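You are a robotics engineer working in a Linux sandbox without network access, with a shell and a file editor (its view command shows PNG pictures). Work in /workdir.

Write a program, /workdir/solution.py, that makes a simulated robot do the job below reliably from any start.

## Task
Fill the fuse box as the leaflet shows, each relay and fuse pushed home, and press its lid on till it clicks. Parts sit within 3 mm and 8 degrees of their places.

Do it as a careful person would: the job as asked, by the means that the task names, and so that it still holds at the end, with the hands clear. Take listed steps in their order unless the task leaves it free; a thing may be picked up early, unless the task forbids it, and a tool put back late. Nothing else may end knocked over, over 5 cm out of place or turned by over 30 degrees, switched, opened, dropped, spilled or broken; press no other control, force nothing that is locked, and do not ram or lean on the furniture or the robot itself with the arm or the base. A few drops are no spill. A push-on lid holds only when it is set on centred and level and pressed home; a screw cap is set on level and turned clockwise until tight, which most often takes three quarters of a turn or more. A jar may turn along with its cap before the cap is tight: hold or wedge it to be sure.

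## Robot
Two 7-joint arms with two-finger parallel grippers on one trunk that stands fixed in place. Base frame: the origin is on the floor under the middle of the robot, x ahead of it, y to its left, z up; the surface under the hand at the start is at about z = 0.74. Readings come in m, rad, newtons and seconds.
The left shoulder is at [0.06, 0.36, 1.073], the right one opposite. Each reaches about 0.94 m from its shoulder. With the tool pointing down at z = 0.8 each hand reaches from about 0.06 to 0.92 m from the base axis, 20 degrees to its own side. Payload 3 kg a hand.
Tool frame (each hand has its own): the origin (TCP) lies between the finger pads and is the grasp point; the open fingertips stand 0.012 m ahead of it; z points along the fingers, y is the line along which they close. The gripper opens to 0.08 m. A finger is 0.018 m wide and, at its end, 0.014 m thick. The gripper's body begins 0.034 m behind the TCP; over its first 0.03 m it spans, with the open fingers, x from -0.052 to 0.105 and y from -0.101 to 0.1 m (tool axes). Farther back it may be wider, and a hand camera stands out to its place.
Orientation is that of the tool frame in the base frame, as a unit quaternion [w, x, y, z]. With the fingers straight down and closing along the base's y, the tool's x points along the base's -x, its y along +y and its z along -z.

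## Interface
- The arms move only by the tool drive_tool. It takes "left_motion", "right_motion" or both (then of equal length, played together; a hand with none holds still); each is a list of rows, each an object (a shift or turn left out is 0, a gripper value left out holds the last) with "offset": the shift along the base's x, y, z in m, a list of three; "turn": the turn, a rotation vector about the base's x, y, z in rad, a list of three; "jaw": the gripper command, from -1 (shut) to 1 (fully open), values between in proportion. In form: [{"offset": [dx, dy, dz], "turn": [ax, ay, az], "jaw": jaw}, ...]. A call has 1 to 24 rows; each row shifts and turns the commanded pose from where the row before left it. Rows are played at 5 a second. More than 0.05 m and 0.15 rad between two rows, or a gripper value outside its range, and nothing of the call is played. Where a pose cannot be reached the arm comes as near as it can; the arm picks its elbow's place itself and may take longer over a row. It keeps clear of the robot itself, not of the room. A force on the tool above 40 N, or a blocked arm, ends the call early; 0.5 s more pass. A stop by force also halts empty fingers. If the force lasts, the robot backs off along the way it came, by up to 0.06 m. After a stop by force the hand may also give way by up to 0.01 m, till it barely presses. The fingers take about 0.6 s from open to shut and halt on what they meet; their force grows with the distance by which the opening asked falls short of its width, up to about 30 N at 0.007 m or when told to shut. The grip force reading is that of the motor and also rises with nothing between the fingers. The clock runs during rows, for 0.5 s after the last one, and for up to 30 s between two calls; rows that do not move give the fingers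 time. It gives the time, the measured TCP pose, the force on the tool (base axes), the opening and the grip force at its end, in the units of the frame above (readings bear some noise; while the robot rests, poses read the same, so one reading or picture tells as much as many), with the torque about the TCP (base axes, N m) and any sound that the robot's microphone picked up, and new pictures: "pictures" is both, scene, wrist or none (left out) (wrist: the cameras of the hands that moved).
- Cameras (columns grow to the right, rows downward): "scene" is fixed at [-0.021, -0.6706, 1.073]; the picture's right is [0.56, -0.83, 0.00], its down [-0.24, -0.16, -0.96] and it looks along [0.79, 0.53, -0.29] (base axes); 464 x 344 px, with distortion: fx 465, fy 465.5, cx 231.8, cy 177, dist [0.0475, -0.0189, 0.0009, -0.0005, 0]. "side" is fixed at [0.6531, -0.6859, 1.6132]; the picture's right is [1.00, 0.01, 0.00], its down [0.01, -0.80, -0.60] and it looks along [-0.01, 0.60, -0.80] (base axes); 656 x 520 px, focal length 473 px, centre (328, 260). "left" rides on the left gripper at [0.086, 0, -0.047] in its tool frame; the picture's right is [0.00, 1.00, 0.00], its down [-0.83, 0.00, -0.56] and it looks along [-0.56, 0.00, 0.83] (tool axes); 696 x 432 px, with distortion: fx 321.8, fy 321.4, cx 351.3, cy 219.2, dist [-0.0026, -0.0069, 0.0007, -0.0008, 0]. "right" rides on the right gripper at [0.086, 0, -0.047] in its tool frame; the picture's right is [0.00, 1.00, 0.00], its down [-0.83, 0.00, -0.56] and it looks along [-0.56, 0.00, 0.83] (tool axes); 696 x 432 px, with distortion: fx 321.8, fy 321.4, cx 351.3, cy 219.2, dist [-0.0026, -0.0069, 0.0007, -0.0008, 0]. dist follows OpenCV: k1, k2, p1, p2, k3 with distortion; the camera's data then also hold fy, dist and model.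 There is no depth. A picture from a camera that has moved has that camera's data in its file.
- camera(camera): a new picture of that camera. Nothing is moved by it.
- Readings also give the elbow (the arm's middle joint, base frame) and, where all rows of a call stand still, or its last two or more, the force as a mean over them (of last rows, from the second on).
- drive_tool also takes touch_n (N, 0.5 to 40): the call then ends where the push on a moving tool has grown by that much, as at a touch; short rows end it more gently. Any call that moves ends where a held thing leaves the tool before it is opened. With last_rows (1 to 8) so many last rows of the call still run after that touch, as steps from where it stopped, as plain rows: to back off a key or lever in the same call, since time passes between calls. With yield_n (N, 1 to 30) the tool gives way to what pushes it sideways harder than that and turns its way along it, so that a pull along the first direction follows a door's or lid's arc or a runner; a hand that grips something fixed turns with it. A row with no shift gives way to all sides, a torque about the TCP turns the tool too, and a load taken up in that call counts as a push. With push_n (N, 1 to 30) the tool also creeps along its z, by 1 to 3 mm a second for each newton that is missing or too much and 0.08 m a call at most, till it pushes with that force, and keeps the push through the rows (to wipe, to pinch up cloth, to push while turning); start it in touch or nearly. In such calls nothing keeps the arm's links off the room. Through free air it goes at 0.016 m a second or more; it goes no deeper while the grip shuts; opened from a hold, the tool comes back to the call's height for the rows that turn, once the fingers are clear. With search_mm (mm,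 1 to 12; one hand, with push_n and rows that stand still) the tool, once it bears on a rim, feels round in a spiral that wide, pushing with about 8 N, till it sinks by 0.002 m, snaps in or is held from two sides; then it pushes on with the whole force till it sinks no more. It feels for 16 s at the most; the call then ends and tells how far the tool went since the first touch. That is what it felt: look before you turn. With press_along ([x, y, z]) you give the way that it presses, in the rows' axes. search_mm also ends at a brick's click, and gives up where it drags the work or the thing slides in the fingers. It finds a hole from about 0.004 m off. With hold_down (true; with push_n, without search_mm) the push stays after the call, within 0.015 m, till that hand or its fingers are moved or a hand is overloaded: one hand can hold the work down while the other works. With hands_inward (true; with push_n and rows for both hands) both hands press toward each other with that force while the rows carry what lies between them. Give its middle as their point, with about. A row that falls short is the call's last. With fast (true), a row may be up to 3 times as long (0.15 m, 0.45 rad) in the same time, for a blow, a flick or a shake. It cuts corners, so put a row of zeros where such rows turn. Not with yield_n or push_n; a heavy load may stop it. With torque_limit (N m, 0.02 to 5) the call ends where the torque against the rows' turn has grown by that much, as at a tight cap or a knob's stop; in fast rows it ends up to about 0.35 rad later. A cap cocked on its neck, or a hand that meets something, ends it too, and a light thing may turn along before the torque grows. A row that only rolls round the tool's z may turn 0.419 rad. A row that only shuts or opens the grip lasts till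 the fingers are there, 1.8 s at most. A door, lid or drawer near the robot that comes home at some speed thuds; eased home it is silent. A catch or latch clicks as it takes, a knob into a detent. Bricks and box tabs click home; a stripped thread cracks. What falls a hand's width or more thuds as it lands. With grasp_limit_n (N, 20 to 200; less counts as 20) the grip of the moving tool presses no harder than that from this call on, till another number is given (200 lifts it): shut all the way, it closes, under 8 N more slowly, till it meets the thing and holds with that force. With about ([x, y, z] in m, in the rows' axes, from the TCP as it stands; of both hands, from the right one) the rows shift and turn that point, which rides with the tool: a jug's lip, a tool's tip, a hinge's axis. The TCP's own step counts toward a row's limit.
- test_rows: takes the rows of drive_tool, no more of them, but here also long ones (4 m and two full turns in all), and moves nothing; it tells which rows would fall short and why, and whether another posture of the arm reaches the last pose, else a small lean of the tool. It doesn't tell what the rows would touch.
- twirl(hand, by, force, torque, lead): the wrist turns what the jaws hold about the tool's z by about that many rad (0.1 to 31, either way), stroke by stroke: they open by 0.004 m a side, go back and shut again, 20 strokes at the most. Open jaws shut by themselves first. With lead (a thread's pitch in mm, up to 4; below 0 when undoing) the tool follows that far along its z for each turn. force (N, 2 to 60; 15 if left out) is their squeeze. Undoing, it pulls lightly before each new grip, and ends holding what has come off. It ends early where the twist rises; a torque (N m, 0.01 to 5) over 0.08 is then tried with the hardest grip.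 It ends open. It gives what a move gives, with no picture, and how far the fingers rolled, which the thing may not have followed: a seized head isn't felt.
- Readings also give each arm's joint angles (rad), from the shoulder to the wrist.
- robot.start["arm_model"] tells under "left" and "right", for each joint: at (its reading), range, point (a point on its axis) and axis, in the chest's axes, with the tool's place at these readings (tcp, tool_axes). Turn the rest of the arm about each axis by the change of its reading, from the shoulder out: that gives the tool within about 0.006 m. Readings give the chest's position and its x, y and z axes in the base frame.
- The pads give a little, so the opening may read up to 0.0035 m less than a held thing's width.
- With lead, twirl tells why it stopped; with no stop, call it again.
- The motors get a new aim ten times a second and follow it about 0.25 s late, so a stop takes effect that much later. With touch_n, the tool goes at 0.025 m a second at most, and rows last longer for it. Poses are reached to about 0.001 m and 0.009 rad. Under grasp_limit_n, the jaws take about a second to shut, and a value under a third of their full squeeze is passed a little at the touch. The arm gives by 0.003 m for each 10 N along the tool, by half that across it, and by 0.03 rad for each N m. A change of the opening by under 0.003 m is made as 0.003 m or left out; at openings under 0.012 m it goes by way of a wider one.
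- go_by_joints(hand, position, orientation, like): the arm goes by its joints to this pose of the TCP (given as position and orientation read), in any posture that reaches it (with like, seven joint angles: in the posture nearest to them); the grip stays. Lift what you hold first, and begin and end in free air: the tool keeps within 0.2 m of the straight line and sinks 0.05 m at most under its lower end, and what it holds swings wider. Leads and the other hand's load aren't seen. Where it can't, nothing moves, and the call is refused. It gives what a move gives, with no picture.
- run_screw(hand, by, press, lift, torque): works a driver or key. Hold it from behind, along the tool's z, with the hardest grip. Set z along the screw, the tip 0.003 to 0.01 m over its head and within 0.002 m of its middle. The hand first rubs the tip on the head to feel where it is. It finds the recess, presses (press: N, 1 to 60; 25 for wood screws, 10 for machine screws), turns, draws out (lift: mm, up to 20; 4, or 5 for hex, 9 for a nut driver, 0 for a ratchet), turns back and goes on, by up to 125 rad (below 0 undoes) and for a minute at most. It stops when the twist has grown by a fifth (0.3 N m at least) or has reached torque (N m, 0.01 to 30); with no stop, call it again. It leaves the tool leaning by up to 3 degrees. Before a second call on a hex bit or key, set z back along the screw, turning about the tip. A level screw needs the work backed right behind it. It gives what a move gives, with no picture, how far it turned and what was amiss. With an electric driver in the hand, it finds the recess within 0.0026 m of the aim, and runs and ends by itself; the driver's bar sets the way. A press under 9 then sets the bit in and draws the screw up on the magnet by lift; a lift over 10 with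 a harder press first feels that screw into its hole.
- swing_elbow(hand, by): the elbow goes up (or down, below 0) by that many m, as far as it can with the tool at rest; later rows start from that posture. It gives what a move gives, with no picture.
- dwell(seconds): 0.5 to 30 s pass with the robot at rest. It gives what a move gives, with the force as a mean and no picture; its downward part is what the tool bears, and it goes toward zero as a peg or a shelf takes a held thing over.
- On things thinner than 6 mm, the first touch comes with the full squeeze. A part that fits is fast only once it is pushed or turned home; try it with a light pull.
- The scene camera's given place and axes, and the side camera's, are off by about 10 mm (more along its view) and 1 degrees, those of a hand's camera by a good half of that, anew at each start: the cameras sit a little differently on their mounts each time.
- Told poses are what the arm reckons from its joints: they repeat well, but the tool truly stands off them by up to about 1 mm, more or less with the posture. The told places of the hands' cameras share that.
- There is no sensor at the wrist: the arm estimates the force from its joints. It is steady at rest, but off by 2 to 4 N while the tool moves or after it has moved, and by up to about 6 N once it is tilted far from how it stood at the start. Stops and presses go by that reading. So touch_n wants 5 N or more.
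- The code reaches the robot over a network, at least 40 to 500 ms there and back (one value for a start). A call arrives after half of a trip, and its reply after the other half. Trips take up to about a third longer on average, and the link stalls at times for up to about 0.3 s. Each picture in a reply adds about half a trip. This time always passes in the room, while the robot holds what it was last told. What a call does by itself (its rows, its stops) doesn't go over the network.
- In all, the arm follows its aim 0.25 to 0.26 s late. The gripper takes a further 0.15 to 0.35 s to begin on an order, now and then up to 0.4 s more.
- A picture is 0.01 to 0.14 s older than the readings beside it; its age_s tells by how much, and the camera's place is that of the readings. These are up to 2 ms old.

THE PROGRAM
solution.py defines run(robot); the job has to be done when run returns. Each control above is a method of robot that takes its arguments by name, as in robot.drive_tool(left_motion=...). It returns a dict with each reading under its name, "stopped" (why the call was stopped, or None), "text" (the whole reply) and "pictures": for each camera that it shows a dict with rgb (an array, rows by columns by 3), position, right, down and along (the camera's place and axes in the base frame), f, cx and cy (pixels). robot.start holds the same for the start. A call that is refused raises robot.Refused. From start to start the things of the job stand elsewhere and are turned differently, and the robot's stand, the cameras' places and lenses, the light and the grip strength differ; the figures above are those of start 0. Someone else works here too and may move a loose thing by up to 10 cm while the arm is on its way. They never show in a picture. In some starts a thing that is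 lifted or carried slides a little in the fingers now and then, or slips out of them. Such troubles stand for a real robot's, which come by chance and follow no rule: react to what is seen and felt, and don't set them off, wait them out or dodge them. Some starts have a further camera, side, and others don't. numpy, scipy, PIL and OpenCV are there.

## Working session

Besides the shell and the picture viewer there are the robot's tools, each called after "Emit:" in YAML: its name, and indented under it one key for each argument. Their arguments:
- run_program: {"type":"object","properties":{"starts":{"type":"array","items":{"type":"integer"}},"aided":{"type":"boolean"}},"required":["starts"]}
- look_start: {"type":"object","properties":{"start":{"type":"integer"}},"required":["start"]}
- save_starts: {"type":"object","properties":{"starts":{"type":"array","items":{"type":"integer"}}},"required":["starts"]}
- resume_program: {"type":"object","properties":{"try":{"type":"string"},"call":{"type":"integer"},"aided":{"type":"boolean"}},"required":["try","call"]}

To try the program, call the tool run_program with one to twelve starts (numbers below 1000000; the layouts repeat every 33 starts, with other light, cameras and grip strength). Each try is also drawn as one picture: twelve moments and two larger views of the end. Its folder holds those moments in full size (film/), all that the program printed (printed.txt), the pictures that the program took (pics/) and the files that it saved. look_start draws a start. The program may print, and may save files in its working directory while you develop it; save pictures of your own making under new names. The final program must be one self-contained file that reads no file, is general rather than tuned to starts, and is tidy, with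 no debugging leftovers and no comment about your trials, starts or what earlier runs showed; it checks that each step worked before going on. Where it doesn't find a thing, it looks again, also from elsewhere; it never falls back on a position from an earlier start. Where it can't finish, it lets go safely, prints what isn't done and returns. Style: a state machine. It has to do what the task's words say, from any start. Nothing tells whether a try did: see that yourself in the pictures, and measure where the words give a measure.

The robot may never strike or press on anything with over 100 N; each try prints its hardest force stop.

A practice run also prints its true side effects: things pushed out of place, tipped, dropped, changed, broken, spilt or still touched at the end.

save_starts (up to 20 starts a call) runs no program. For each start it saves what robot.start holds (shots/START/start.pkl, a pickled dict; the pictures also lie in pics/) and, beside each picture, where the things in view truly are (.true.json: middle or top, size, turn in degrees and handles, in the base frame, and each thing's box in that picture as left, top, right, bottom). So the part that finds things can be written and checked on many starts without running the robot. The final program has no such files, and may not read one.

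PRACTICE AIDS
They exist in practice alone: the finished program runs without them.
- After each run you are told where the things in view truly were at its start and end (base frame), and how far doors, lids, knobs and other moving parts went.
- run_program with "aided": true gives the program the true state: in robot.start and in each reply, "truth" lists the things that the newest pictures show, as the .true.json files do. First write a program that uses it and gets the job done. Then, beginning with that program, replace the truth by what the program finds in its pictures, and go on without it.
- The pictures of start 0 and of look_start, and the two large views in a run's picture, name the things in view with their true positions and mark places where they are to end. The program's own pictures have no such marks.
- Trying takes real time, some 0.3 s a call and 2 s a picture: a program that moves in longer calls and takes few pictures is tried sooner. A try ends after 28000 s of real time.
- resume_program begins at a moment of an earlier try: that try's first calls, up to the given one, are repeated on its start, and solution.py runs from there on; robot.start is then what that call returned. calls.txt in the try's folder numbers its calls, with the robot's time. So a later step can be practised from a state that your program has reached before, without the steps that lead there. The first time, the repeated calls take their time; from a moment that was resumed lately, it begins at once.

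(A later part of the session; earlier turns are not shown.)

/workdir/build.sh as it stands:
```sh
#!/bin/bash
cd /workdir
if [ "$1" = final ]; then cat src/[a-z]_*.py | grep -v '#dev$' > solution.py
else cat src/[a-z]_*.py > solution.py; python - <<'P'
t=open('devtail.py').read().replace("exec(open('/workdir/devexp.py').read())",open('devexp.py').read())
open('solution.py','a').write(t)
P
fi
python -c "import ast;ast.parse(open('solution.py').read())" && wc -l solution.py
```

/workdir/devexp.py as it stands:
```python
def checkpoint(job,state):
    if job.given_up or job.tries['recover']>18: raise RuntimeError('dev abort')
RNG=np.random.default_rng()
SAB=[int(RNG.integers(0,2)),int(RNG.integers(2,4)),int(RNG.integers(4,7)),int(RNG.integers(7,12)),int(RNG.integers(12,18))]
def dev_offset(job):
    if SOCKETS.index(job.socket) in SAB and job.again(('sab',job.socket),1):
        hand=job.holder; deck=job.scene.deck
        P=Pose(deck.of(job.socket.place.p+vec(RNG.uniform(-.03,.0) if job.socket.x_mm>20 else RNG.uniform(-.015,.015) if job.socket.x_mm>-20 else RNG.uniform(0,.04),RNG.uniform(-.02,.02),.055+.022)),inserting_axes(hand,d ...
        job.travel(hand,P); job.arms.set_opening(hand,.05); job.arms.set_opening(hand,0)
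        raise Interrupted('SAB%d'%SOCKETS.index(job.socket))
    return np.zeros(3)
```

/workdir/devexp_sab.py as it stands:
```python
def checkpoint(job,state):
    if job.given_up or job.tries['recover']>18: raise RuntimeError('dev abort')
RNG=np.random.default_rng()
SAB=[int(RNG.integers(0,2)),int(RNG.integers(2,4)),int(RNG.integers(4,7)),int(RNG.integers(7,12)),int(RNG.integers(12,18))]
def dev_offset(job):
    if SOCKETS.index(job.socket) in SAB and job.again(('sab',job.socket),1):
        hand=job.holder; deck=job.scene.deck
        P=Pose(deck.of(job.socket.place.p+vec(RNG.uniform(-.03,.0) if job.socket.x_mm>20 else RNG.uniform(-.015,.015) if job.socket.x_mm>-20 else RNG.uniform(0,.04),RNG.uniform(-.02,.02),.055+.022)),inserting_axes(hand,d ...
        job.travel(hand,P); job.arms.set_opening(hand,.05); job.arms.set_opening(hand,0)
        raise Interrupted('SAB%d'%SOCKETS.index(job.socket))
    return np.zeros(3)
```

```bash
cd /workdir && sed -n 1,310p src/h_job.py
```

```text
# ------------------------------------------------------- the state machine

class State(Enum):
    FIND_BOX = auto()
    CALIBRATE = auto()
    SURVEY = auto()
    CHOOSE = auto()
    SEARCH = auto()
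    MAKE_ROOM = auto()
    APPROACH = auto()
    DRAG = auto()
    PICK = auto()
    PUT_DOWN = auto()
    HAND_OVER = auto()
    INSERT = auto()
    PRESS_PART = auto()
    FIND_LID = auto()
    TAKE_LID = auto()
    SET_LID = auto()
    PRESS_LID = auto()
    RECOVER = auto()
    LEAVE = auto()
    DONE = auto()


HOVER = 0.06
EMPTY = 5 * MM          # fingers that shut to less than this hold nothing
PLAIN_GRASP = 8         # the cost up to which a grasp is preferred to dragging the part clear
PARKED = {hand: Pose((0.37, 0.6 * SIDE[hand], 0.98), pointing_down(-SIDE[hand] * 20 * DEG)) for hand in HANDS}
WHOLE_BENCH = (-0.35, 0.44), (-0.6, 0.6)
NEAR_STANDS = [(-0.22, 0.33, 0.3, 0, 0), (-0.02, 0.36, 0.28, -90, -25), (-0.02, 0.1, 0.28, -90, -25),
               (-0.24, 0.13, 0.26, 0, -20)]
FAR_STANDS = [(0.05, 0.3, 0.25, 0, 0), (0.1, 0.45, 0.25, -45, 0)]
FRONT_STANDS = [(-0.15, 0.05, 0.25, -30, -5), (-0.28, 0.2, 0.28, 0, -30)]
STAND_SHIFTS = [(0, 0, 0, 0, 0), (-0.02, 0.06, 0.02, -15, -6), (-0.02, -0.05, 0, 10, 6)]


class Job:
    """Each state is a method of the same name that does one step, checks it and names the next state."""

    def __init__(self, robot):
        self.arms, self.scene = Arms(robot), None
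        self.views, self.tries, self.given_up = [], Counter(), set()
        self.socket = self.part = self.grasp = None     # the work in hand; no part means the lid
        self.holder = self.held = None                  # which hand holds it, and its pose in that hand
        self.lost_at = self.lid_left_at = None
        self.surveyed = self.lid_on = False
        self.stand_shifts = itertools.cycle(STAND_SHIFTS)

    def run(self):
        state = State.FIND_BOX
        while state is not State.DONE:
            log('==', state.name, self.arms.reading['clock'], self.socket)  #dev
            checkpoint(self, state)  #dev
            try:
                state = getattr(self, state.name.lower())()
            except (Interrupted, self.arms.robot.Refused, ValueError):
                if not issubclass(sys.exc_info()[0], Interrupted): say(traceback.format_exc())  #dev
                say('INT', state.name, NCALL[0], str(sys.exc_info()[1]).split('): ')[-1][:18].replace('the held thing lef', 'slip') or 'short')  #dev
                state = State.DONE if state is State.LEAVE and not self.again("leave", 2) else State.RECOVER
        self.report()

    def again(self, what, limit):
        """Counts a try at something and tells whether it is still within the limit."""
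        self.tries[what] += 1
        return self.tries[what] <= limit

    def report(self):
        missing = [str(socket) for socket in SOCKETS if not self.scene or socket not in self.scene.seated]
        undone = [f"the {name} is not in" for name in missing] + ["the lid is not on"] * (not self.lid_on)
        print("Not done: " + "; ".join(undone) if undone else "All parts are pushed home and the lid is on.")

    # Moving about

    def load(self, hand):
        if hand != self.holder:
            return NO_BLOCKS
        return (self.part.kind.bulk if self.part else LID.blocks).at(self.held)

    def travel(self, hand, goal, opening=None):
        other = OTHER[hand]
        obstacles = (self.scene.obstacles(self.part if self.holder else None)
                     + hand_blocks(self.arms.aim(other), self.arms.opening(other), self.load(other)))
        widest = max(self.arms.opening(hand), opening or 0)
        route = plan_route(hand, self.arms.aim(hand), goal, widest, self.load(hand), obstacles, self.scene.deck)
        self.arms.go(hand, *route, opening=opening)
        if self.holder and self.arms.opening(self.holder) < EMPTY:
            raise Interrupted("the hand is empty")

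    def park(self, hand):
        if np.linalg.norm(self.arms.aim(hand).p - PARKED[hand].p) > 0.02:
            self.travel(hand, PARKED[hand])
        if abs(self.arms.joints(hand)[2]) > 0.8:
            self.arms.unwind(hand, PARKED[hand])

    def send(self, hand, goal, opening=None):
        """Takes a hand somewhere once the other one is out of the way. An upper arm
        that has wound itself round is first unwound at its own parking place."""
        self.park(OTHER[hand])
        if not -1.3 < self.arms.joints(hand)[2] < (2.0 if hand == self.holder else 1.4):
            log('WOUND', NCALL[0])  #dev
            self.park(hand)
        self.travel(hand, goal, opening)

    def descend(self, grasp, beyond=0.0):
        """Lowers a hand gently onto a grasp. Tells how far above it the hand has ended."""
        hand = grasp.hand
        self.send(hand, grasp.pose.moved(EZ * (HOVER - 15 * MM)), grasp.opening)
        self.arms.settle(hand, grasp.pose.moved(EZ * 27 * MM))
        self.arms.feel(hand, EZ * (grasp.pose.p[2] - beyond - self.arms.pose(hand).p[2]), 6)
        log('descend', (self.arms.pose(hand).p - grasp.pose.p) / MM, self.arms.reading['stopped'])  #dev
        return self.arms.pose(hand).p[2] - grasp.pose.p[2]

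    def let_go(self, opening):
        hand, self.holder = self.holder, None
        self.arms.set_opening(hand, opening)
        self.arms.rise(hand, HOVER)

    def press(self, hand, spot):
        """Presses on a spot with the shut fingertips. Tells whether that clicked, and how high the spot then is."""
        pose = Pose(spot + EZ * TIP, inserting_axes(hand, self.scene.deck))
        self.descend(Grasp(hand, pose, 0, 0, False, 0), 4 * MM)
        clicked = self.arms.push_down(hand, 25 * MM)
        height = self.arms.pose(hand).p[2] - pose.p[2]
        self.arms.rise(hand, HOVER)
        say('PRESS', clicked, round(height / MM, 1))  #dev
        return clicked, height

    # Looking about

    def look_from(self, hand, pose, opening=None):
        with suppress(FellShort):
            self.arms.go(hand, pulled_in(hand, pose), opening=opening)
        self.views.append(self.arms.look(hand))
        return self.views[-1]

    def look_over(self, hand, stands):
        """Pictures from above, each with the camera at (x, y, z) from the deck and the tool at (yaw, pitch)."""
        for x, y, z, yaw, pitch in stands:
            axes = pointing_down(yaw * SIDE[hand] * DEG, pitch * DEG)
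            self.look_from(hand, Pose(self.scene.deck.p + vec(x, y * SIDE[hand], z) - axes @ TOLD_MOUNT.p, axes))

    def look_round(self, target, distance):
        """Pictures of a place from three sides."""
        hand = min(HANDS, key=lambda h: np.linalg.norm(target - SHOULDER[h]))
        self.views, obstacles = [], self.scene.obstacles()
        for yaw, pitch in ((0, -15), (-70, -10), (45, -5)):
            pose = pulled_in(hand, aimed_at(target, pointing_down(SIDE[hand] * yaw * DEG, pitch * DEG), distance))
            pose.p[0] = max(pose.p[0], 0.36)
            while clearance(pose, obstacles, FULL_OPENING) < 0.02:
                pose = pose.moved(vec(-0.01, 0, 0.005))
            with suppress(FellShort):
                self.send(hand, pose, FULL_OPENING)
            self.views.append(self.arms.look(hand))

    def look_everywhere(self):
        """Pictures of the whole bench, each time from slightly different stands."""
        self.views = []
        stands = np.array(NEAR_STANDS + FAR_STANDS + FRONT_STANDS) + next(self.stand_shifts)
        for hand in HANDS:
            self.send(hand, PARKED[hand], FULL_OPENING)
            self.look_over(hand, stands)

    def find_box(self):
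        if not self.again("box", 3):
            return State.LEAVE
        pitch, yaw = ((12, 25), (0, 35), (20, 10))[self.tries["box"] - 1]
        self.arms.follow({hand: [Pose((0.42, 0.2 * SIDE[hand], 1.06), pointing_down(-SIDE[hand] * yaw * DEG, pitch * DEG))]
                          for hand in HANDS})
        self.views = [self.arms.look(hand) for hand in HANDS]
        score, _, deck = max((rough_box(view, (0.63, 0, 0.79), (0.15, 0.25)) for view in self.views), key=lambda m: m[0])
        self.scene = Scene(deck)
        log('box', score, deck.p)  #dev
        return State.CALIBRATE if score > 0.12 else State.FIND_BOX

    def calibrate(self):
        """Each hand looks over its half of the bench, and at the box from five sides."""
        rough, solved = self.scene.deck, {}
        self.arms.follow({hand: [PARKED[hand]] for hand in HANDS})
        for hand in HANDS:
            side, sightings = SIDE[hand], []
            self.look_over(hand, NEAR_STANDS)
            for yaw, pitch, roll, opening in ((0, 5, 0, 0.08), (40, -15, 0, 0.05), (-45, -10, -20, 0.05),
                                              (-90, 10, 0, 0.08), (-90, -20, 0, 0.08)):
                axes = pointing_down(yaw * side * DEG, pitch * DEG) @ rot(EX * roll * side * DEG)
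                view = self.look_from(hand, aimed_at(rough.p, axes, 0.21), opening)
                _, guess, deck = rough_box(view, rough.p, (0.04, 0.04))
                camera = camera_over_deck(view, guess)
                if camera:
                    sightings.append((view, camera))
            self.arms.go(hand, self.arms.aim(hand).moved(EZ * 0.05), PARKED[hand])
            if len(sightings) < 3:
                return State.FIND_BOX
            solved[hand] = solve_mount(sightings, deck)
        decks = [deck for _, _, deck in solved.values()]
        self.scene = Scene(flat_pose(*np.mean([deck.p for deck in decks], 0), np.mean([deck.yaw for deck in decks])))
        for hand, (told_mount, mount, deck) in solved.items():
            self.arms.mounting[hand] = told_mount, mount, self.scene.deck.p - deck.p
            self.arms.bias[hand] = self.scene.deck.p - deck.p
        for view in self.views:
            view.place(*self.arms.mounting[view.hand])
        log('deck', self.scene.deck.p, self.scene.deck.yaw, self.arms.bias)  #dev
        return State.SURVEY

    def survey(self):
        scene = self.scene
        self.look_over("right", FAR_STANDS)
        scene.leaflet = find_leaflet(self.views, scene.bench, scene.screen())
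        if not scene.leaflet and self.again("leaflet", 1):
            self.look_everywhere()
            return State.SURVEY
        scene.lid = find_lid(self.views, scene.bench, scene.screen(lid=False))
        self.note_parts(*WHOLE_BENCH)
        self.surveyed = True
        log('parts', len(scene.loose), scene.leaflet is not None, scene.lid is not None, sum(p.awkward for p in scene.loose))  #dev
        return State.CHOOSE

    def note_parts(self, xs, ys):
        """Adds the lacking parts that the newest pictures show to the scene."""
        scene = self.scene
        found = find_parts(self.views, scene.bench, scene.screen(), xs, ys, self.open_sockets(), scene.loose)
        scene.loose += found
        for part in found:
            in_time = scene.obstacles(part) + scene.in_time_seated(part.kind)
            part.awkward = scene.on_deck(part) or not plan_pick(part, HANDS, in_time, PLAIN_GRASP)
        return found

    def note_parts_afresh(self):
        """A falling part may have pushed others away, so old places count only where nothing new is known."""
        scene = self.scene
        remembered, scene.loose = scene.loose, []
        found = self.note_parts(*WHOLE_BENCH)
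        for part in remembered:
            if (any(part.suits(socket) for socket in lacking(self.open_sockets(), scene.loose))
                    and part.bulk.gaps(scene.parts_but(part)).min() > -3 * MM):
                scene.loose.append(part)
        return found

    def search(self):
        """Looks for lacking parts: round the place where one was last seen, and failing that everywhere."""
        if self.lost_at is None:
            self.look_everywhere()
            found = self.note_parts_afresh()
        else:
            self.look_round(self.lost_at, 0.28)
            x, y, _ = self.scene.bench.into(self.lost_at)
            found = self.note_parts((max(x - 0.22, WHOLE_BENCH[0][0]), x + 0.22), (y - 0.22, y + 0.22))
        for part in found:
            part.just_found = True
        if len(found) > 3: say('FOUNDALL', NCALL[0], len(found), len(self.scene.loose), len(self.open_sockets()), round(min(p.score for p in found), 2))  #dev
        (log if len(found) > 3 or len(found) == 1 and found[0].score > 0.66 and found[0].middle[2] < 0.762 else say)('FOUND', NCALL[0], self.lost_at is None, [(p.colour, p.kind.name[:3], round(float(p.score), 2), (p.middle / MM).round().astype(int).tolist(), p.pose.R[2].round(1).tolist()) for p in found])  #dev
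        for view in self.views: keep('search', self, found[0].pose if found else None, view)  #dev
        look_further, self.lost_at = not found and self.lost_at is not None, None
        return State.SEARCH if look_further else State.CHOOSE

    # The parts

    def open_sockets(self):
        return [socket for socket in SOCKETS if socket not in self.scene.seated and socket not in self.given_up]

    def givers(self, part):
        return givers_for(next(socket for socket in self.open_sockets() if part.suits(socket)), self.scene.deck)

    def plan(self, parts):
        """The part that is easiest to get at, and how: by a plain grasp, by a drag, or by any grasp."""
        scene = self.scene

        def pick(part, dearest):
            fumbled = self.tries["pick", part] >= 2 and dearest == PLAIN_GRASP
            return None if fumbled else plan_pick(part, self.givers(part), scene.obstacles(part), dearest)

        for planner in (lambda part: pick(part, PLAIN_GRASP),
                        lambda part: plan_part_drag(part, scene.obstacles(part), scene.floor),
                        lambda part: pick(part, math.inf)):
            options = [(part, grasp) for part in parts if (grasp := planner(part))]
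            if options:
                return min(options, key=lambda option: option[1].cost + 10 * (not option[1].direct))
        return parts[0], None

    def choose(self):
        """Takes up the leaflet's next socket; but first the parts that a fuller box would shut in."""
        sockets = self.open_sockets()
        if not sockets:
            self.part = None
            return State.LEAVE if self.given_up else State.FIND_LID
        self.socket = sockets[0]
        wanted = [part for part in self.scene.loose if any(part.suits(socket) for socket in sockets)]
        parts = [part for part in wanted if part.awkward]
        if not (parts and self.again("clearing", 40)):
            parts = [part for part in wanted if part.suits(self.socket)]
            if not (self.again(self.socket, 14) and (parts or self.again(("search", self.socket), 2))):
                self.given_up.add(self.socket)
                return State.CHOOSE
        if not parts:
            return State.SEARCH
        self.part, self.grasp = self.plan(parts)
        return State.APPROACH if self.grasp else State.MAKE_ROOM

    def make_room(self):
        """No hand gets at the part, so what lies next to it is moved away."""
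        scene, middle = self.scene, self.part.middle
        say('ROOM', self.part.colour, self.part.kind.name)  #dev

        def lid_distance(lid):
            return LID.blocks.at(lid).distances(middle).min()

        if scene.lid and 0.015 < lid_distance(scene.lid) < 0.1 and self.again(("lid from", self.part), 1):
            self.grasp = plan_lid_drag(scene, lambda lid: lid_distance(lid) > lid_distance(scene.lid) + 0.05, scene.lid.p)
```

```bash
cd /workdir && sed -n 311,620p src/h_job.py
```

```text
            if self.grasp:
                self.part = None
                return State.DRAG
        neighbours = [part for part in scene.loose if np.linalg.norm(part.middle - middle) < 0.09
                      and not part.awkward and part is not self.part]
        if neighbours and self.again(("room for", self.part), 3):
            min(neighbours, key=lambda part: np.linalg.norm(part.middle - middle)).awkward = True
        elif self.part.awkward:
            self.part.awkward = False
        else:
            return self.lose_part(middle)
        return State.CHOOSE

    def lose_part(self, place):
        if self.part in self.scene.loose:
            self.scene.loose.remove(self.part)
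        self.lost_at, self.holder = vec(*place[:2], self.scene.floor + 0.01), None
        return State.SEARCH

    def approach(self):
        """Stands the hand over the part and makes sure of it with a close look."""
        scene, part = self.scene, self.part
        for _ in range(2):
            planned = self.grasp
            self.send(planned.hand, planned.pose.moved(EZ * HOVER), planned.opening)
            seen = find_again(part, self.arms.look(planned.hand), scene.bench, scene.screen() + scene.parts_but(part))
            keep('near', self, (seen or part).pose)  #dev
            if seen is None and not part.just_found:
                say('UNSEEN', NCALL[0])  #dev
                return self.lose_part(part.middle)
            if seen is None:
                break
            log('seen %.2f' % seen.score, (seen.middle - part.middle) / MM, rotvec_of(seen.pose.R @ part.pose.R.T) / DEG, seen.middle)  #dev
            part.pose, part.views = seen.pose, seen.views
            self.grasp = self.plan([part])[1]
            if self.grasp is None:
                return State.CHOOSE
            if self.grasp.hand == planned.hand and np.linalg.norm(self.grasp.pose.p - planned.pose.p) < 15 * MM:
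                break
        part.just_found = False
        return State.DRAG if self.grasp.end else State.PICK

    def drag(self):
        """Presses a fingertip on the part, or on the lid, and draws it over the mat."""
        arms, grasp, hand = self.arms, self.grasp, self.grasp.hand
        touching = -4 * MM < self.descend(grasp, 7 * MM) < 5 * MM
        start = arms.pose(hand)
        if touching:
            goal = arms.aim(hand).moved(1.1 * (grasp.end.p - grasp.pose.p))
            path = [arms.aim(hand)] * 5 + [Pose(goal.p, grasp.end.R)]
            arms.follow({hand: path}, step=3 * MM, push_n=6, press_along=[0, 0, -1])
        spot = start.of(EZ * TIP)
        shift = (arms.pose(hand).of(EZ * TIP) - spot) * (0.9, 0.9, 0)
        motion = flat_pose(*spot + shift, 0.9 * Pose(R=arms.pose(hand).R @ start.R.T).yaw) @ Pose(-spot)
        say('DRAG', self.part and self.part.kind.name[:3], touching, ((grasp.end.p - grasp.pose.p) / MM).round()[:2], (shift / MM).round()[:2], round(grasp.cost))  #dev
        arms.rise(hand, HOVER)
        if not self.part:
            self.scene.lid = motion @ self.scene.lid
            return State.FIND_LID
        self.part.pose, self.part.views = motion @ self.part.pose, []
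        self.tries["pick", self.part] = 0
        return self.lose_part(self.part.middle)

    def pick(self):
        arms, grasp, part, hand = self.arms, self.grasp, self.part, self.grasp.hand
        log('grasp', hand, grasp.direct, '%.1f' % grasp.cost, grasp.width, grasp.opening, np.array(lean_and_yaw(hand, grasp.pose)[0]) / DEG)  #dev
        if self.descend(grasp) > 3.5 * MM:
            say('BLOCKED', NCALL[0])  #dev
            arms.rise(hand, HOVER)
            self.tries["pick", part] += 1
            part.views = []
            return State.CHOOSE
        self.held = between_pads(part.kind, arms.pose(hand).inv() @ part.pose)
        self.holder = hand
        self.held = as_felt(part.kind, self.held, arms.set_opening(hand, 0))
        if self.scene.on_deck(part) and not arms.pull_free(hand):
            self.let_go(grasp.opening)
            return State.PRESS_PART
        arms.go(hand, arms.aim(hand).moved(EZ * 10 * MM), arms.aim(hand).moved(EZ * HOVER), step=0.02)
        if arms.opening(hand) < EMPTY:
            say('EMPTY', NCALL[0])  #dev
            return self.lose_part(part.middle)
        ready = grasp.direct and abs(width_between_pads(part.kind, self.held) - arms.opening(hand)) < 3 * MM
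        return State.HAND_OVER if ready and part.suits(self.socket) else State.PUT_DOWN

    def put_down(self):
        """Lays the held part on the free mat in front of the box."""
        arms, hand, part, scene = self.arms, self.holder, self.part, self.scene
        opening = min(arms.opening(hand) + 10 * MM, FULL_OPENING)
        pose = plan_put_down(hand, arms.aim(hand), part, self.held, opening, self.givers(part), scene)
        self.send(hand, pose.moved(EZ * HOVER))
        arms.go(hand, pose.moved(EZ * 15 * MM))
        arms.feel(hand, EZ * (pose.p[2] - arms.pose(hand).p[2]), 6)
        log('put', pose.p, (arms.pose(hand).p - pose.p) / MM, arms.reading['stopped'])  #dev
        part.pose = laid_on(scene.floor, part.kind, arms.pose(hand) @ self.held)
        self.let_go(opening)
        return self.lose_part(part.middle)

    def check_hold(self, *spreads):
        """Measures how the part sits between the fingers, and tells whether it showed. One picture says
        little about the distance, so the first, narrow spread wins unless a wider one fits far better."""
        view = self.arms.look(self.holder)
        keep('held', self, self.held)  #dev
        fits = [fit_held(self.part, self.held, view, spread) for spread in spreads]
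        held, score = fits[-1] if fits[-1][1] > fits[0][1] + 0.12 else fits[0]
        log('held %.2f' % score, (held.p - self.held.p) / MM, rotvec_of(held.R @ self.held.R.T) / DEG, self.arms.opening(self.holder))  #dev
        if held is not fits[0][0]: say('SLID', NCALL[0])  #dev
        if score > 0.4:
            self.held = between_pads(self.part.kind, held)
        return score > 0.28

    def hand_over(self):
        """The other hand takes the part by its head, which turns it upright."""
        arms, giver, part, deck = self.arms, self.holder, self.part, self.scene.deck
        taker, kind = OTHER[giver], part.kind
        self.send(giver, Pose(deck.p * (1, 0, 1) + vec(-0.185, 0, 0.03), pointing_down(-SIDE[giver] * 90 * DEG)))
        plan = self.check_hold((2, 0.3, 0.7, 0, 1, 0), (3, 0.5, 4, 0, 10, 0)) and plan_handover(giver, kind, self.held, deck)
        if not plan:
            say('NOHAND', NCALL[0])  #dev
            return State.PUT_DOWN
        offer, take, taken = plan
        opening, stand_off = kind.size[0] + 8 * MM, Pose((-0.05, 0, -0.06))
        arms.go(giver, offer)
        self.travel(taker, take @ stand_off, opening)
        view = arms.look(taker)
        expected = arms.pose(giver) @ offer.inv() @ take @ taken
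        offered = fit_offered(part, expected, view, arms.pose(giver), arms.opening(giver))
        log('offered', expected.into(offered.p) / MM, rotvec_of(expected.R.T @ offered.R) / DEG)  #dev
        keep('offer', self, view.tool.inv() @ offered)  #dev
        take = offered @ taken.inv()
        arms.settle(taker, take @ Pose(-EZ * 18 * MM))
        touched = arms.feel(taker, take.p - arms.pose(taker).p, 8)
        taken = between_pads(kind, arms.pose(taker).inv() @ offered)
        log('take', take.into(arms.pose(taker).p) / MM, touched)  #dev
        if touched or abs(arms.set_opening(taker, 0) + PAD_GIVE - kind.size[0]) > 1.4 * MM:
            say('NOTAKE', NCALL[0], touched, arms.opening(taker))  #dev
            arms.set_opening(taker, opening)
            arms.go(taker, take @ Pose(-EZ * 0.06))
            return State.PUT_DOWN
        arms.set_opening(giver, arms.opening(giver) + 12 * MM)
        self.holder, self.held = taker, taken
        arms.go(taker, take @ Pose(-EZ * 0.045))
        arms.go(giver, offer.moved(vec(0, 0.12 * SIDE[giver], 0.05)))
        return State.INSERT

    def insert(self):
        arms, hand, part, deck = self.arms, self.holder, self.part, self.scene.deck
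        kind, axes, seat = part.kind, inserting_axes(hand, deck), deck @ self.socket.place
        self.send(hand, Pose(vec(deck.p[0] - 0.17, 0.03 * SIDE[hand], deck.p[2] + 0.06), axes))
        if not self.check_hold((0.4, 0.3, 2.5, 0, 0.5, 0)) or self.held.R[2, 2] > -math.cos(12 * DEG):
            say('BADHOLD', NCALL[0])  #dev
            return State.PUT_DOWN
        home = max((pose @ self.held.inv() for pose in kind.equals(seat)), key=lambda pose: np.trace(pose.R.T @ axes))
        contacts, start = kind.contact_mm * MM, home.moved(EZ * (kind.contact_mm + 4) * MM)
        start = start.moved(dev_offset(self))  #dev
        self.travel(hand, home.moved(EZ * 0.055))
        arms.settle(hand, start, self.held.of(-EZ * contacts))
        t0, p0 = arms.reading['clock'], arms.pose(hand).p - home.p  #dev
        snapped = arms.feel_in(hand) or arms.push_down(hand, 18 * MM)
        proud = arms.pose(hand).p[2] - home.p[2]
        log('IN', self.socket, hand, snapped, p0 / MM, (arms.pose(hand).p - home.p) / MM, arms.force(hand), '%.1f' % (arms.reading['clock'] - t0))  #dev
        if not snapped and proud > contacts - 3 * MM and arms.pull_free(hand):
            say('MISS', NCALL[0], self.socket.colour, kind.name[:3], round(proud / MM, 1))  #dev
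            arms.go(hand, home.moved(EZ * 0.055))
            return State.INSERT if self.again(("insert", part), 1) else State.PUT_DOWN
        part.pose = seat
        self.let_go(kind.size[0] + 4 * MM)
        return self.seat_part() if snapped else State.PRESS_PART

    def seat_part(self):
        self.scene.loose.remove(self.part)
        self.scene.seated[self.socket] = self.part
        return State.CHOOSE

    def press_part(self):
        """The part went into its socket but did not snap, so the fingertips press on its head."""
        hand = min(HANDS, key=lambda h: np.linalg.norm(self.arms.pose(h).p - self.part.middle))
        clicked, height = self.press(hand, self.part.pose.of(EZ * self.part.kind.size[2]))
        return self.seat_part() if clicked or abs(height) < 1.5 * MM else self.lose_part(self.part.middle)

    # The lid

    def find_lid(self):
        """Looks closely at the lid where it was, or else everywhere, and plans how to get it."""
        scene = self.scene
        if not self.again("lid", 14):
            return State.LEAVE
        last = self.lid_left_at or scene.lid
        if last:
            self.look_round(vec(*last.p[:2], scene.floor + LID_TOP), 0.3)
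        else:
            self.look_everywhere()
        scene.lid = find_lid(self.views, scene.bench, scene.screen(lid=False), self.lid_left_at)
        for view in self.views: keep('lid', self, scene.lid, view)  #dev
        log('lid', scene.lid and (scene.lid.p, scene.lid.yaw / DEG))  #dev
        self.lid_left_at = None
        if self.open_sockets():
            return State.CHOOSE
        if not scene.lid:
            return State.FIND_LID
        if scene.lid_on_seat() and self.again("press lid", 1):
            return State.PRESS_LID
        self.grasp = plan_lid_fetch(scene)
        if not self.grasp:
            return State.FIND_LID
        return State.TAKE_LID if self.grasp.width else State.DRAG

    def take_lid(self):
        arms, scene, grasp, hand = self.arms, self.scene, self.grasp, self.grasp.hand
        on_box = scene.lid.p[2] > scene.floor + LID_SEAT / 2
        self.send(hand, grasp.pose.moved(EZ * HOVER), grasp.opening)
        moved = not (on_box or lid_still_at(scene.lid, arms.look(hand)))
        keep('lid', self, scene.lid)  #dev
        self.lid_left_at = scene.lid if on_box else None
        if moved and self.again("lid moved", 3) or self.descend(grasp) > 4 * MM:
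            say('LIDMOVED', NCALL[0])  #dev
            arms.go(hand, grasp.pose.moved(EZ * HOVER))
            return State.FIND_LID
        held = arms.pose(hand).inv() @ scene.lid
        self.holder, self.held = hand, held.moved(-EY * held.of(EZ * HANDLE_TOP)[1])
        if abs(arms.set_opening(hand, 0) - grasp.width) > 4 * MM:
            self.let_go(grasp.opening)
            return State.FIND_LID
        if on_box and not arms.pull_free(hand, LID_WEIGHT):
            self.let_go(grasp.opening)
            self.lid_on = scene.lid_on_seat()
            return State.LEAVE if self.lid_on else State.PRESS_LID
        grasp.end = grasp.end @ grasp.pose.inv() @ scene.lid @ self.held.inv()
        scene.lid, self.tries["press lid"] = None, 0
        arms.go(hand, arms.aim(hand).moved(EZ * 10 * MM), grasp.pose.moved(EZ * 0.09), step=0.02)
        return State.SET_LID

    def set_lid(self):
        """Lowers the lid level over the parts, and pushes it down by its handle."""
        arms, hand, home = self.arms, self.holder, self.grasp.end
        self.send(hand, home.moved(EZ * HOVER))
        arms.look(hand)  #dev
        keep('lid', self, arms.pose(hand) @ self.held)  #dev
        arms.feel(hand, -EZ * (HOVER - 24 * MM), 8)
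        if arms.pose(hand).p[2] < home.p[2] + 28 * MM:
            arms.settle(hand, home.moved(EZ * 20 * MM), self.held.p)
            arms.feel(hand, -EZ * 20 * MM, 8)
            self.lid_on = arms.pose(hand).p[2] < home.p[2] + 7 * MM and arms.push_down(hand, 25 * MM)
        say('LID', self.lid_on, ((arms.pose(hand).p - home.p) / MM).round(1))  #dev
        self.scene.lid = self.lid_left_at = arms.pose(hand) @ self.held
        self.let_go(self.grasp.opening)
        return State.LEAVE if self.lid_on else State.FIND_LID

    def press_lid(self):
        """The lid sits on the box but has not clicked, so the fingertips press on its handle."""
        spot = self.scene.lid.of(EZ * HANDLE_TOP)
        self.lid_on = self.press(min(HANDS, key=lambda h: np.linalg.norm(spot - SHOULDER[h])), spot)[0]
        self.lid_left_at = self.scene.lid
        return State.LEAVE if self.lid_on else State.FIND_LID

    # When a move was cut short, and at the end

    def recover(self):
        """Notes what has slipped out of the fingers, gets both hands into free air and takes the work up again."""
        arms, hand = self.arms, self.holder
        if not self.again("recover", 30):
            return State.LEAVE
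        arms.ordered = {h: arms.told(h) for h in HANDS}
        if hand and arms.opening(hand) < EMPTY:
            fallen = arms.pose(hand) @ self.held
            if self.part:
                self.lose_part(fallen.p)
            else:
                self.holder, self.lid_left_at = None, fallen
            arms.set_opening(hand, 15 * MM)
        elif hand and not arms.pull_free(hand, 0 if self.part else LID_WEIGHT):
            self.let_go(arms.opening(hand) + 5 * MM)
            return self.lose_part(arms.pose(hand).p) if self.part else State.FIND_LID
        for hand in HANDS:
            self.get_clear(hand)
        if not self.surveyed:
            return State.FIND_BOX
        if self.holder:
            return State.PUT_DOWN if self.part else State.SET_LID
        if self.lost_at is not None:
            return State.SEARCH
        return State.LEAVE if self.lid_on else State.CHOOSE

    def get_clear(self, hand):
        """Raises a hand a little; or much, to unwind it, if the shoulder has come to its stop."""
        pose, stuck = self.arms.pose(hand), abs(self.arms.joints(hand)[0]) > 2.8
        room = PARKED[hand].p[2] - pose.p[2]
        if room > 5 * MM:
            self.arms.follow({hand: [pulled_in(hand, pose.moved(EZ * (room if stuck else 0.03)))]})
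        if stuck:
            self.arms.unwind(hand, PARKED[hand])

    def leave(self):
        """Sets down what a hand may still hold, and takes both hands away."""
        if self.holder:
            self.arms.feel(self.holder, -EZ * 0.25, 6)
            self.let_go(self.arms.opening(self.holder) + 10 * MM)
        for hand in HANDS if self.scene else ():
            self.park(hand)
        return State.DONE


def run(robot):
    Job(robot).run()
```

```bash
cd /workdir && cp devexp_sab.py devexp.py && ./build.sh
```

```text
2224 solution.py
```

Emit:
run_program:
  starts: [47,53,40,61]

```text
start 47: the program ran to its end; ended at 2524 s after 1368 calls; force stops 0; side effects: none; picture: runs/021_start47/film.png
truly, at the start (base frame, m): square relay middle [0.748, 0.244, 0.754], turned -72.0 degrees; square relay middle [0.768, 0.322, 0.754], turned -149.0 degrees; square relay middle [0.749, 0.169, 0.754], turned 95.0 degrees; square relay middle [0.428, 0.371, 0.754], turned -75.0 degrees; narrow relay middle [0.702, 0.353, 0.748], turned 134.0 degrees; narrow relay middle [0.679, 0.227, 0.748], turned 20.0 degrees; narrow relay middle [0.457, 0.216, 0.748], turned 66.0 degrees; cartridge fuse middle [0.727, -0.325, 0.746], turned -112.0 degrees; cartridge fuse middle [0.515, -0.174, 0.746], turned 72.0 degrees; cartridge fuse middle [0.341, -0.299, 0.746], turned 11.0 degrees; cartridge fuse middle [0.84, -0.15, 0.746], turned -90.0 degrees; cartridge fuse middle [0.691, -0.044, 0.746], turned -111.0 degrees; maxi fuse middle [0.728, -0.113, 0.744], turned -74.0 degrees; maxi fuse middle [0.458, -0.222, 0.744], turned -105.0 degrees; maxi fuse middle [0.759, -0.027, 0.744], turned 50.0 degrees; maxi fuse middle [0.54, -0.396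, 0.744], turned -44.0 degrees
truly, at the end (base frame, m): square relay middle [0.629, -0.027, 0.798], turned 179.0 degrees; square relay middle [0.629, 0.027, 0.798], turned 179.0 degrees; square relay middle [0.629, 0.081, 0.798], turned -90.0 degrees; square relay middle [0.629, -0.081, 0.798], turned 0.0 degrees; narrow relay middle [0.585, 0.095, 0.798], turned 179.0 degrees; narrow relay middle [0.585, 0.066, 0.798], turned 0.0 degrees; narrow relay middle [0.585, 0.037, 0.798], turned 0.0 degrees; cartridge fuse middle [0.585, 0.004, 0.796], turned 180.0 degrees; cartridge fuse middle [0.585, -0.096, 0.795], turned 180.0 degrees; cartridge fuse middle [0.585, -0.046, 0.796], turned -180.0 degrees; cartridge fuse middle [0.585, -0.071, 0.796], turned 180.0 degrees; cartridge fuse middle [0.585, -0.021, 0.796], turned -180.0 degrees; maxi fuse middle [0.541, 0.09, 0.794], turned 0.0 degrees; maxi fuse middle [0.541, 0.054, 0.794], turned -180.0 degrees; maxi fuse middle [0.541, -0.054, 0.794], turned -180.0 degrees; maxi fuse middle [0.541, -0.018, 0.794], turned -180.0 degrees
All parts are pushed home and the lid is on.
seated 18 snaps 19 clock 2523.8 real 2508 DRAG car True [-17.0 10.0] [-17.0 9.0] 20; DRAG car True [-20.0 -35.0] [-20.0 -33.0] 24; INT INSERT 153 SAB0; FOUND 162 False [('black', 'squ', 0.62, [626, 83, 811], [-0.0, 0.1, 1.0])]; INT PICK 174 slip; FOUND 182 False [('black', 'squ', 0.82, [639, 67, 800], [1.0, 0.0, 0.0])]; SLID 199; INT PICK 257 slip; INT PUT_DOWN 264 the hand is empty; FOUND 272 False []; FOUNDALL 307 16 16 16 0.73; INT INSERT 410 SAB3; FOUND 419 False [('grey', 'squ', 0.65, [628, -81, 812], [-0.0, -0.3, 1.0])]; BLOCKED 425; UNSEEN 428; FOUND 434 False []; FOUNDALL 470 15 15 15 0.7; INT INSERT 549 SAB4; FOUND 558 False [('blue',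 'nar', 0.83, [543, 90, 801], [-0.2, 1.0, -0.0])]; SLID 575; INT INSERT 732 SAB8; FOUND 740 False [('green', 'car', 0.93, [566, -74, 797], [1.0, 0.1, -0.1])]; INT INSERT 899 slip; INT INSERT 1016 SAB12; INT HAND_OVER 1270 slip; LID True [-0.100 0.200 -0.800]

start 53: the program ran to its end; ended at 2368 s after 1230 calls; force stops 0; side effects: none; picture: runs/021_start53/film.png
truly, at the start (base frame, m): square relay middle [0.455, 0.46, 0.754], turned 51.0 degrees; square relay middle [0.451, 0.165, 0.754], turned 46.0 degrees; square relay middle [0.693, 0.188, 0.758], turned 4.0 degrees; square relay middle [0.657, 0.262, 0.762], turned -173.0 degrees; narrow relay middle [0.737, 0.271, 0.748], turned 161.0 degrees; narrow relay middle [0.549, 0.506, 0.748], turned -122.0 degrees; narrow relay middle [0.5, 0.257, 0.748], turned 138.0 degrees; cartridge fuse middle [0.728, 0.125, 0.746], turned 153.0 degrees; cartridge fuse middle [0.767, 0.171, 0.746], turned -101.0 degrees; cartridge fuse middle [0.74, -0.009, 0.746], turned -40.0 degrees; cartridge fuse middle [0.424, 0.092, 0.746], turned -65.0 degrees; cartridge fuse middle [0.706, 0.07, 0.746], turned -87.0 degrees; maxi fuse middle [0.466, -0.211, 0.744], turned 24.0 degrees; maxi fuse middle [0.762, -0.081, 0.744], turned 37.0 degrees; maxi fuse middle [0.617, -0.335, 0.744], turned 118.0 degrees; maxi fuse middle [0.602, -0.054, 0.749], turned -96.0 degrees
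truly, at the end (base frame, m): square relay middle [0.629, 0.18, 0.798], turned 179.0 degrees; square relay middle [0.629, 0.126, 0.798], turned 180.0 degrees; square relay middle [0.629, 0.073, 0.798], turned 0.0 degrees; square relay middle [0.628, 0.018, 0.798], turned 180.0 degrees; narrow relay middle [0.585, 0.194, 0.798], turned 0.0 degrees; narrow relay middle [0.585, 0.166, 0.798], turned 0.0 degrees; narrow relay middle [0.585, 0.137, 0.798], turned 0.0 degrees; cartridge fuse middle [0.585, 0.104, 0.795], turned 180.0 degrees; cartridge fuse middle [0.585, 0.079, 0.796], turned 180.0 degrees; cartridge fuse middle [0.584, 0.029, 0.795], turned 0.0 degrees; cartridge fuse middle [0.584, 0.003, 0.796], turned 180.0 degrees; maxi fuse middle [0.541, 0.19, 0.794], turned 180.0 degrees; maxi fuse middle [0.541, 0.154, 0.794], turned 0.0 degrees; maxi fuse middle [0.541, 0.046, 0.794], turned 180.0 degrees; maxi fuse middle [0.541, 0.082, 0.794], turned 180.0 degrees; maxi fuse middle [0.541, 0.118, 0.794], turned 180.0 degrees
All parts are pushed home and the lid is on.
seated 18 snaps 19 clock 2367.8 real 2262 INT INSERT 102 SAB1; FOUND 111 False [('grey', 'squ', 0.74, [624, 58, 804], [1.0, -0.0, 0.0])]; INT INSERT 196 SAB2; FOUND 205 False []; FOUNDALL 240 16 16 16 0.67; DRAG car True [-35.0 20.0] [-33.0 21.0] 27; INT INSERT 446 SAB5; FOUND 454 False [('brown', 'nar', 0.82, [536, 169, 802], [1.0, -0.0, 0.0])]; INT PUT_DOWN 497 slip; INT INSERT 752 SAB10; INT INSERT 917 SAB13; FOUND 925 False [('yellow', 'max', 0.99, [564, 114, 804], [0.8, 0.6, -0.0])]; DRAG max False [-91.0 2.0] [0.0 0.0] 21; FOUND 939 False [('yellow', 'max', 0.99, [563, 115, 797], [1.0, 0.0, -0.0])]; DRAG max True [-95.0 0.0] [-95.0 -0.0] 20; FOUND 956 False [('yellow', 'max', 0.94, [541,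 113, 796], [1.0, 0.1, 0.1])]; INT HAND_OVER 1133 slip; LID True [-0.200 1.100 -1.400]

start 40: the program ran to its end; ended at 2763 s after 1457 calls; force stops 0; side effects: none; picture: runs/021_start40/film.png
truly, at the start (base frame, m): square relay middle [0.714, 0.296, 0.754], turned 91.0 degrees; square relay middle [0.747, 0.136, 0.754], turned 57.0 degrees; square relay middle [0.468, 0.365, 0.754], turned 15.0 degrees; square relay middle [0.715, 0.207, 0.754], turned 114.0 degrees; narrow relay middle [0.711, 0.446, 0.748], turned -116.0 degrees; narrow relay middle [0.741, 0.004, 0.748], turned -118.0 degrees; narrow relay middle [0.472, 0.164, 0.748], turned -91.0 degrees; cartridge fuse middle [0.745, -0.047, 0.746], turned -126.0 degrees; cartridge fuse middle [0.487, -0.252, 0.746], turned -86.0 degrees; cartridge fuse middle [0.698, -0.01, 0.747], turned -11.0 degrees; cartridge fuse middle [0.513, -0.103, 0.746], turned -159.0 degrees; cartridge fuse middle [0.554, -0.321, 0.747], turned -68.0 degrees; maxi fuse middle [0.659, -0.383, 0.744], turned 34.0 degrees; maxi fuse middle [0.637, -0.103, 0.749], turned -113.0 degrees; maxi fuse middle [0.415, -0.129, 0.744], turned 24.0 degrees; maxi fuse middle [0.425, 0.056, 0.744], turned -36.0 degrees
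truly, at the end (base frame, m): square relay middle [0.629, 0.024, 0.798], turned -180.0 degrees; square relay middle [0.629, -0.031, 0.798], turned 90.0 degrees; square relay middle [0.629, 0.131, 0.798], turned -180.0 degrees; square relay middle [0.629, 0.077, 0.798], turned 91.0 degrees; narrow relay middle [0.585, 0.087, 0.798], turned 0.0 degrees; narrow relay middle [0.585, 0.116, 0.798], turned 0.0 degrees; narrow relay middle [0.585, 0.145, 0.798], turned -1.0 degrees; cartridge fuse middle [0.585, -0.021, 0.795], turned -180.0 degrees; cartridge fuse middle [0.585, 0.029, 0.796], turned -180.0 degrees; cartridge fuse middle [0.585, 0.003, 0.796], turned 0.0 degrees; cartridge fuse middle [0.585, 0.054, 0.796], turned 180.0 degrees; cartridge fuse middle [0.586, -0.046, 0.795], turned 0.0 degrees; maxi fuse middle [0.541, 0.14, 0.794], turned -180.0 degrees; maxi fuse middle [0.541, 0.104, 0.794], turned -180.0 degrees; maxi fuse middle [0.541, -0.004, 0.794], turned 0.0 degrees; maxi fuse middle [0.541, 0.032, 0.794], turned -180.0 degrees
All parts are pushed home and the lid is on.
seated 18 snaps 19 clock 2762.5 real 2737 INT PUT_DOWN 89 slip; INT INSERT 127 SAB1; FOUND 136 False []; FOUNDALL 171 16 16 17 0.67; FOUND 194 False [('yellow', 'car', 0.91, [390, -26, 748], [0.0, 1.0, 0.0]), ('grey', 'squ', 0.64, [611, 84, 815], [0.1, -0.0, 1.0])]; EMPTY 250; INT INSERT 389 SAB3; FOUND 397 False []; FOUNDALL 433 15 15 15 0.74; INT INSERT 619 SAB6; FOUND 627 False [('blue', 'nar', 0.7, [590, 88, 817], [-0.1, -0.1, 1.0])]; INT HAND_OVER 856 slip; INT INSERT 893 SAB11; DRAG car True [-63.0 -17.0] [-61.0 -18.0] 21; INT PICK 1088 slip; INT INSERT 1124 SAB14; FOUND 1133 False [('green', 'max', 0.79, [560, 8, 806], [-0.0, 1.0, -0.1])]; INT INSERT 1182 slip; INT INSERT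 1292 slip; FOUND 1303 False [('green', 'max', 0.65, [486, 124, 755], [0.0, 1.0, -0.0])]; INT TAKE_LID 1398 slip; LID True [-0.0 -0.500 -2.0]

start 61: the program ran to its end; ended at 2521 s after 1108 calls; force stops 1, the hardest at 40 N; side effects: none; picture: runs/021_start61/film.png
truly, at the start (base frame, m): square relay middle [0.645, 0.425, 0.754], turned -19.0 degrees; square relay middle [0.634, 0.156, 0.761], turned 91.0 degrees; square relay middle [0.785, 0.149, 0.754], turned -136.0 degrees; square relay middle [0.558, 0.231, 0.754], turned -152.0 degrees; narrow relay middle [0.539, 0.151, 0.75], turned 178.0 degrees; narrow relay middle [0.795, 0.265, 0.748], turned -30.0 degrees; narrow relay middle [0.534, 0.356, 0.748], turned 77.0 degrees; cartridge fuse middle [0.515, -0.226, 0.746], turned 58.0 degrees; cartridge fuse middle [0.548, -0.172, 0.746], turned -141.0 degrees; cartridge fuse middle [0.757, -0.163, 0.746], turned 131.0 degrees; cartridge fuse middle [0.731, -0.247, 0.746], turned 94.0 degrees; cartridge fuse middle [0.7, -0.399, 0.746], turned 120.0 degrees; maxi fuse middle [0.577, -0.357, 0.747], turned -138.0 degrees; maxi fuse middle [0.495, -0.046, 0.744], turned 26.0 degrees; maxi fuse middle [0.793, 0.012, 0.744], turned 63.0 degrees; maxi fuse middle [0.793, -0.066, 0.744], turned -59.0 degrees
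truly, at the end (base frame, m): square relay middle [0.679, -0.027, 0.798], turned -90.0 degrees; square relay middle [0.679, 0.027, 0.798], turned 180.0 degrees; square relay middle [0.679, 0.081, 0.798], turned 180.0 degrees; square relay middle [0.679, -0.081, 0.798], turned 180.0 degrees; narrow relay middle [0.635, 0.037, 0.798], turned 180.0 degrees; narrow relay middle [0.635, 0.066, 0.798], turned 0.0 degrees; narrow relay middle [0.636, 0.095, 0.798], turned -1.0 degrees; cartridge fuse middle [0.635, 0.004, 0.796], turned 180.0 degrees; cartridge fuse middle [0.635, -0.021, 0.795], turned 180.0 degrees; cartridge fuse middle [0.635, -0.046, 0.796], turned 0.0 degrees; cartridge fuse middle [0.635, -0.071, 0.796], turned 180.0 degrees; cartridge fuse middle [0.635, -0.096, 0.795], turned 180.0 degrees; maxi fuse middle [0.591, 0.09, 0.794], turned 180.0 degrees; maxi fuse middle [0.591, 0.054, 0.794], turned 180.0 degrees; maxi fuse middle [0.591, -0.054, 0.794], turned 180.0 degrees; maxi fuse middle [0.591, -0.018, 0.794], turned 180.0 degrees
All parts are pushed home and the lid is on.
seated 18 snaps 19 clock 2520.3 real 2311 INT INSERT 106 SAB1; FOUND 115 False [('grey', 'squ', 0.62, [866, -94, 755], [1.0, 0.0, 0.0])]; INT INSERT 211 SAB2; FOUND 220 False [('black', 'squ', 0.72, [643, -86, 804], [1.0, 0.0, -0.1])]; INT INSERT 413 SAB6; FOUND 421 False [('blue', 'nar', 0.85, [622, 40, 801], [0.1, 1.0, -0.1])]; INT INSERT 587 SAB9; FOUND 596 False [('yellow', 'car', 0.98, [622, 9, 800], [-0.3, 1.0, -0.1])]; DRAG car True [-95.0 0.0] [-95.0 -1.000] 21; FOUND 611 False [('yellow', 'car', 0.95, [609, 9, 798], [0.8, 0.6, -0.2])]; INT INSERT 829 SAB13; LID True [-0.200 0.200 -1.200]
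```

```bash
cd /workdir && cp -r src src_bak21 && cat ed.py && ./build.sh final && awk 'length>120 {print FILENAME": "FNR": "$0}' src/*.py | grep -v '#dev$'; python flakes.py | head -30
```

```text
def sub(f,*pairs):
    s=open(f).read()
    for a,b in pairs:
        assert s.count(a)==1,(f,a,s.count(a)); s=s.replace(a,b)
    open(f,'w').write(s)
def swap(f,start,end,new):
    s=open(f).read(); assert s.count(start)==1,(start,s.count(start)); i=s.index(start); j=s.index(end,i+len(start)) if end else len(s)
    open(f,'w').write(s[:i]+new+s[j:])
2135 solution.py
src/a_core.py: 160:         ways = np.concatenate([own, foreign, crossed / np.maximum(np.linalg.norm(crossed, axis=2, keepdims=True), 0.01)], 1)
src/b_model.py: 119: CARTRIDGE = Kind("cartridge fuse", (12, 14, 19), ((0, 0, 9.6, 11.6),), 8, "", (11.5, 13.5), -2.5, 21.5, ("x up", "y up"))
src/d_fit.py: 47:         change = np.linalg.norm(ndimage.gaussian_filter1d(rgb, 2 * blur, axis=1, order=1, mode="nearest"), axis=2) * gain
src/d_fit.py: 192:         within, near = (blocks.distances(flat_pose(0, 0, 0, yaw).into(cells)).min(-1) == 0 for blocks in (inside, outside))
src/g_plan.py: 268:                                           clearance(step @ way.pose, obstacles, way.opening) > 1.5 * MM for step in steps):
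src/h_job.py: 170:         self.arms.follow({hand: [Pose((0.42, 0.2 * SIDE[hand], 1.06), pointing_down(-SIDE[hand] * yaw * DEG, pitch * DEG))]
src/h_job.py: 173:         score, _, deck = max((rough_box(view, (0.63, 0, 0.79), (0.15, 0.25)) for view in self.views), key=lambda m: m[0])
src/h_job.py: 310:             self.grasp = plan_lid_drag(scene, lambda lid: lid_distance(lid) > lid_distance(scene.lid) + 0.05, scene.lid.p)
src/h_job.py: 427:         plan = self.check_hold((2, 0.3, 0.7, 0, 1, 0), (3, 0.5, 4, 0, 10, 0)) and plan_handover(giver, kind, self.held, deck)
unused local name /Blocks/join/genexpr
unused param pose /Kind/equals
unused param shape /align
unused param colours /align
unused local reach /align
unused local points /housing_shade
unused param kind /as_felt
unused param opening /as_felt
unused local level_topped /candidates
unused local borne /candidates
unused local stances /candidates
unused local part /lacking
unused param xs /find_parts
unused param ys /find_parts
unused local any_stance /find_parts
unused param step /Arms/follow
unused local first /Arms/follow
unused local place /givers_for
unused local shift /plan_drag
unused param motion /plan_part_drag/lambda
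unused local pitch /Job/find_box
unused local yaw /Job/find_box
unused local planner /Job/plan
unused local grasp /Job/plan
unused local view /Job/check_hold
unused globals ['Socket', 'run']
unused method View rays
long 160 124
long 376 121
long 616 121
```

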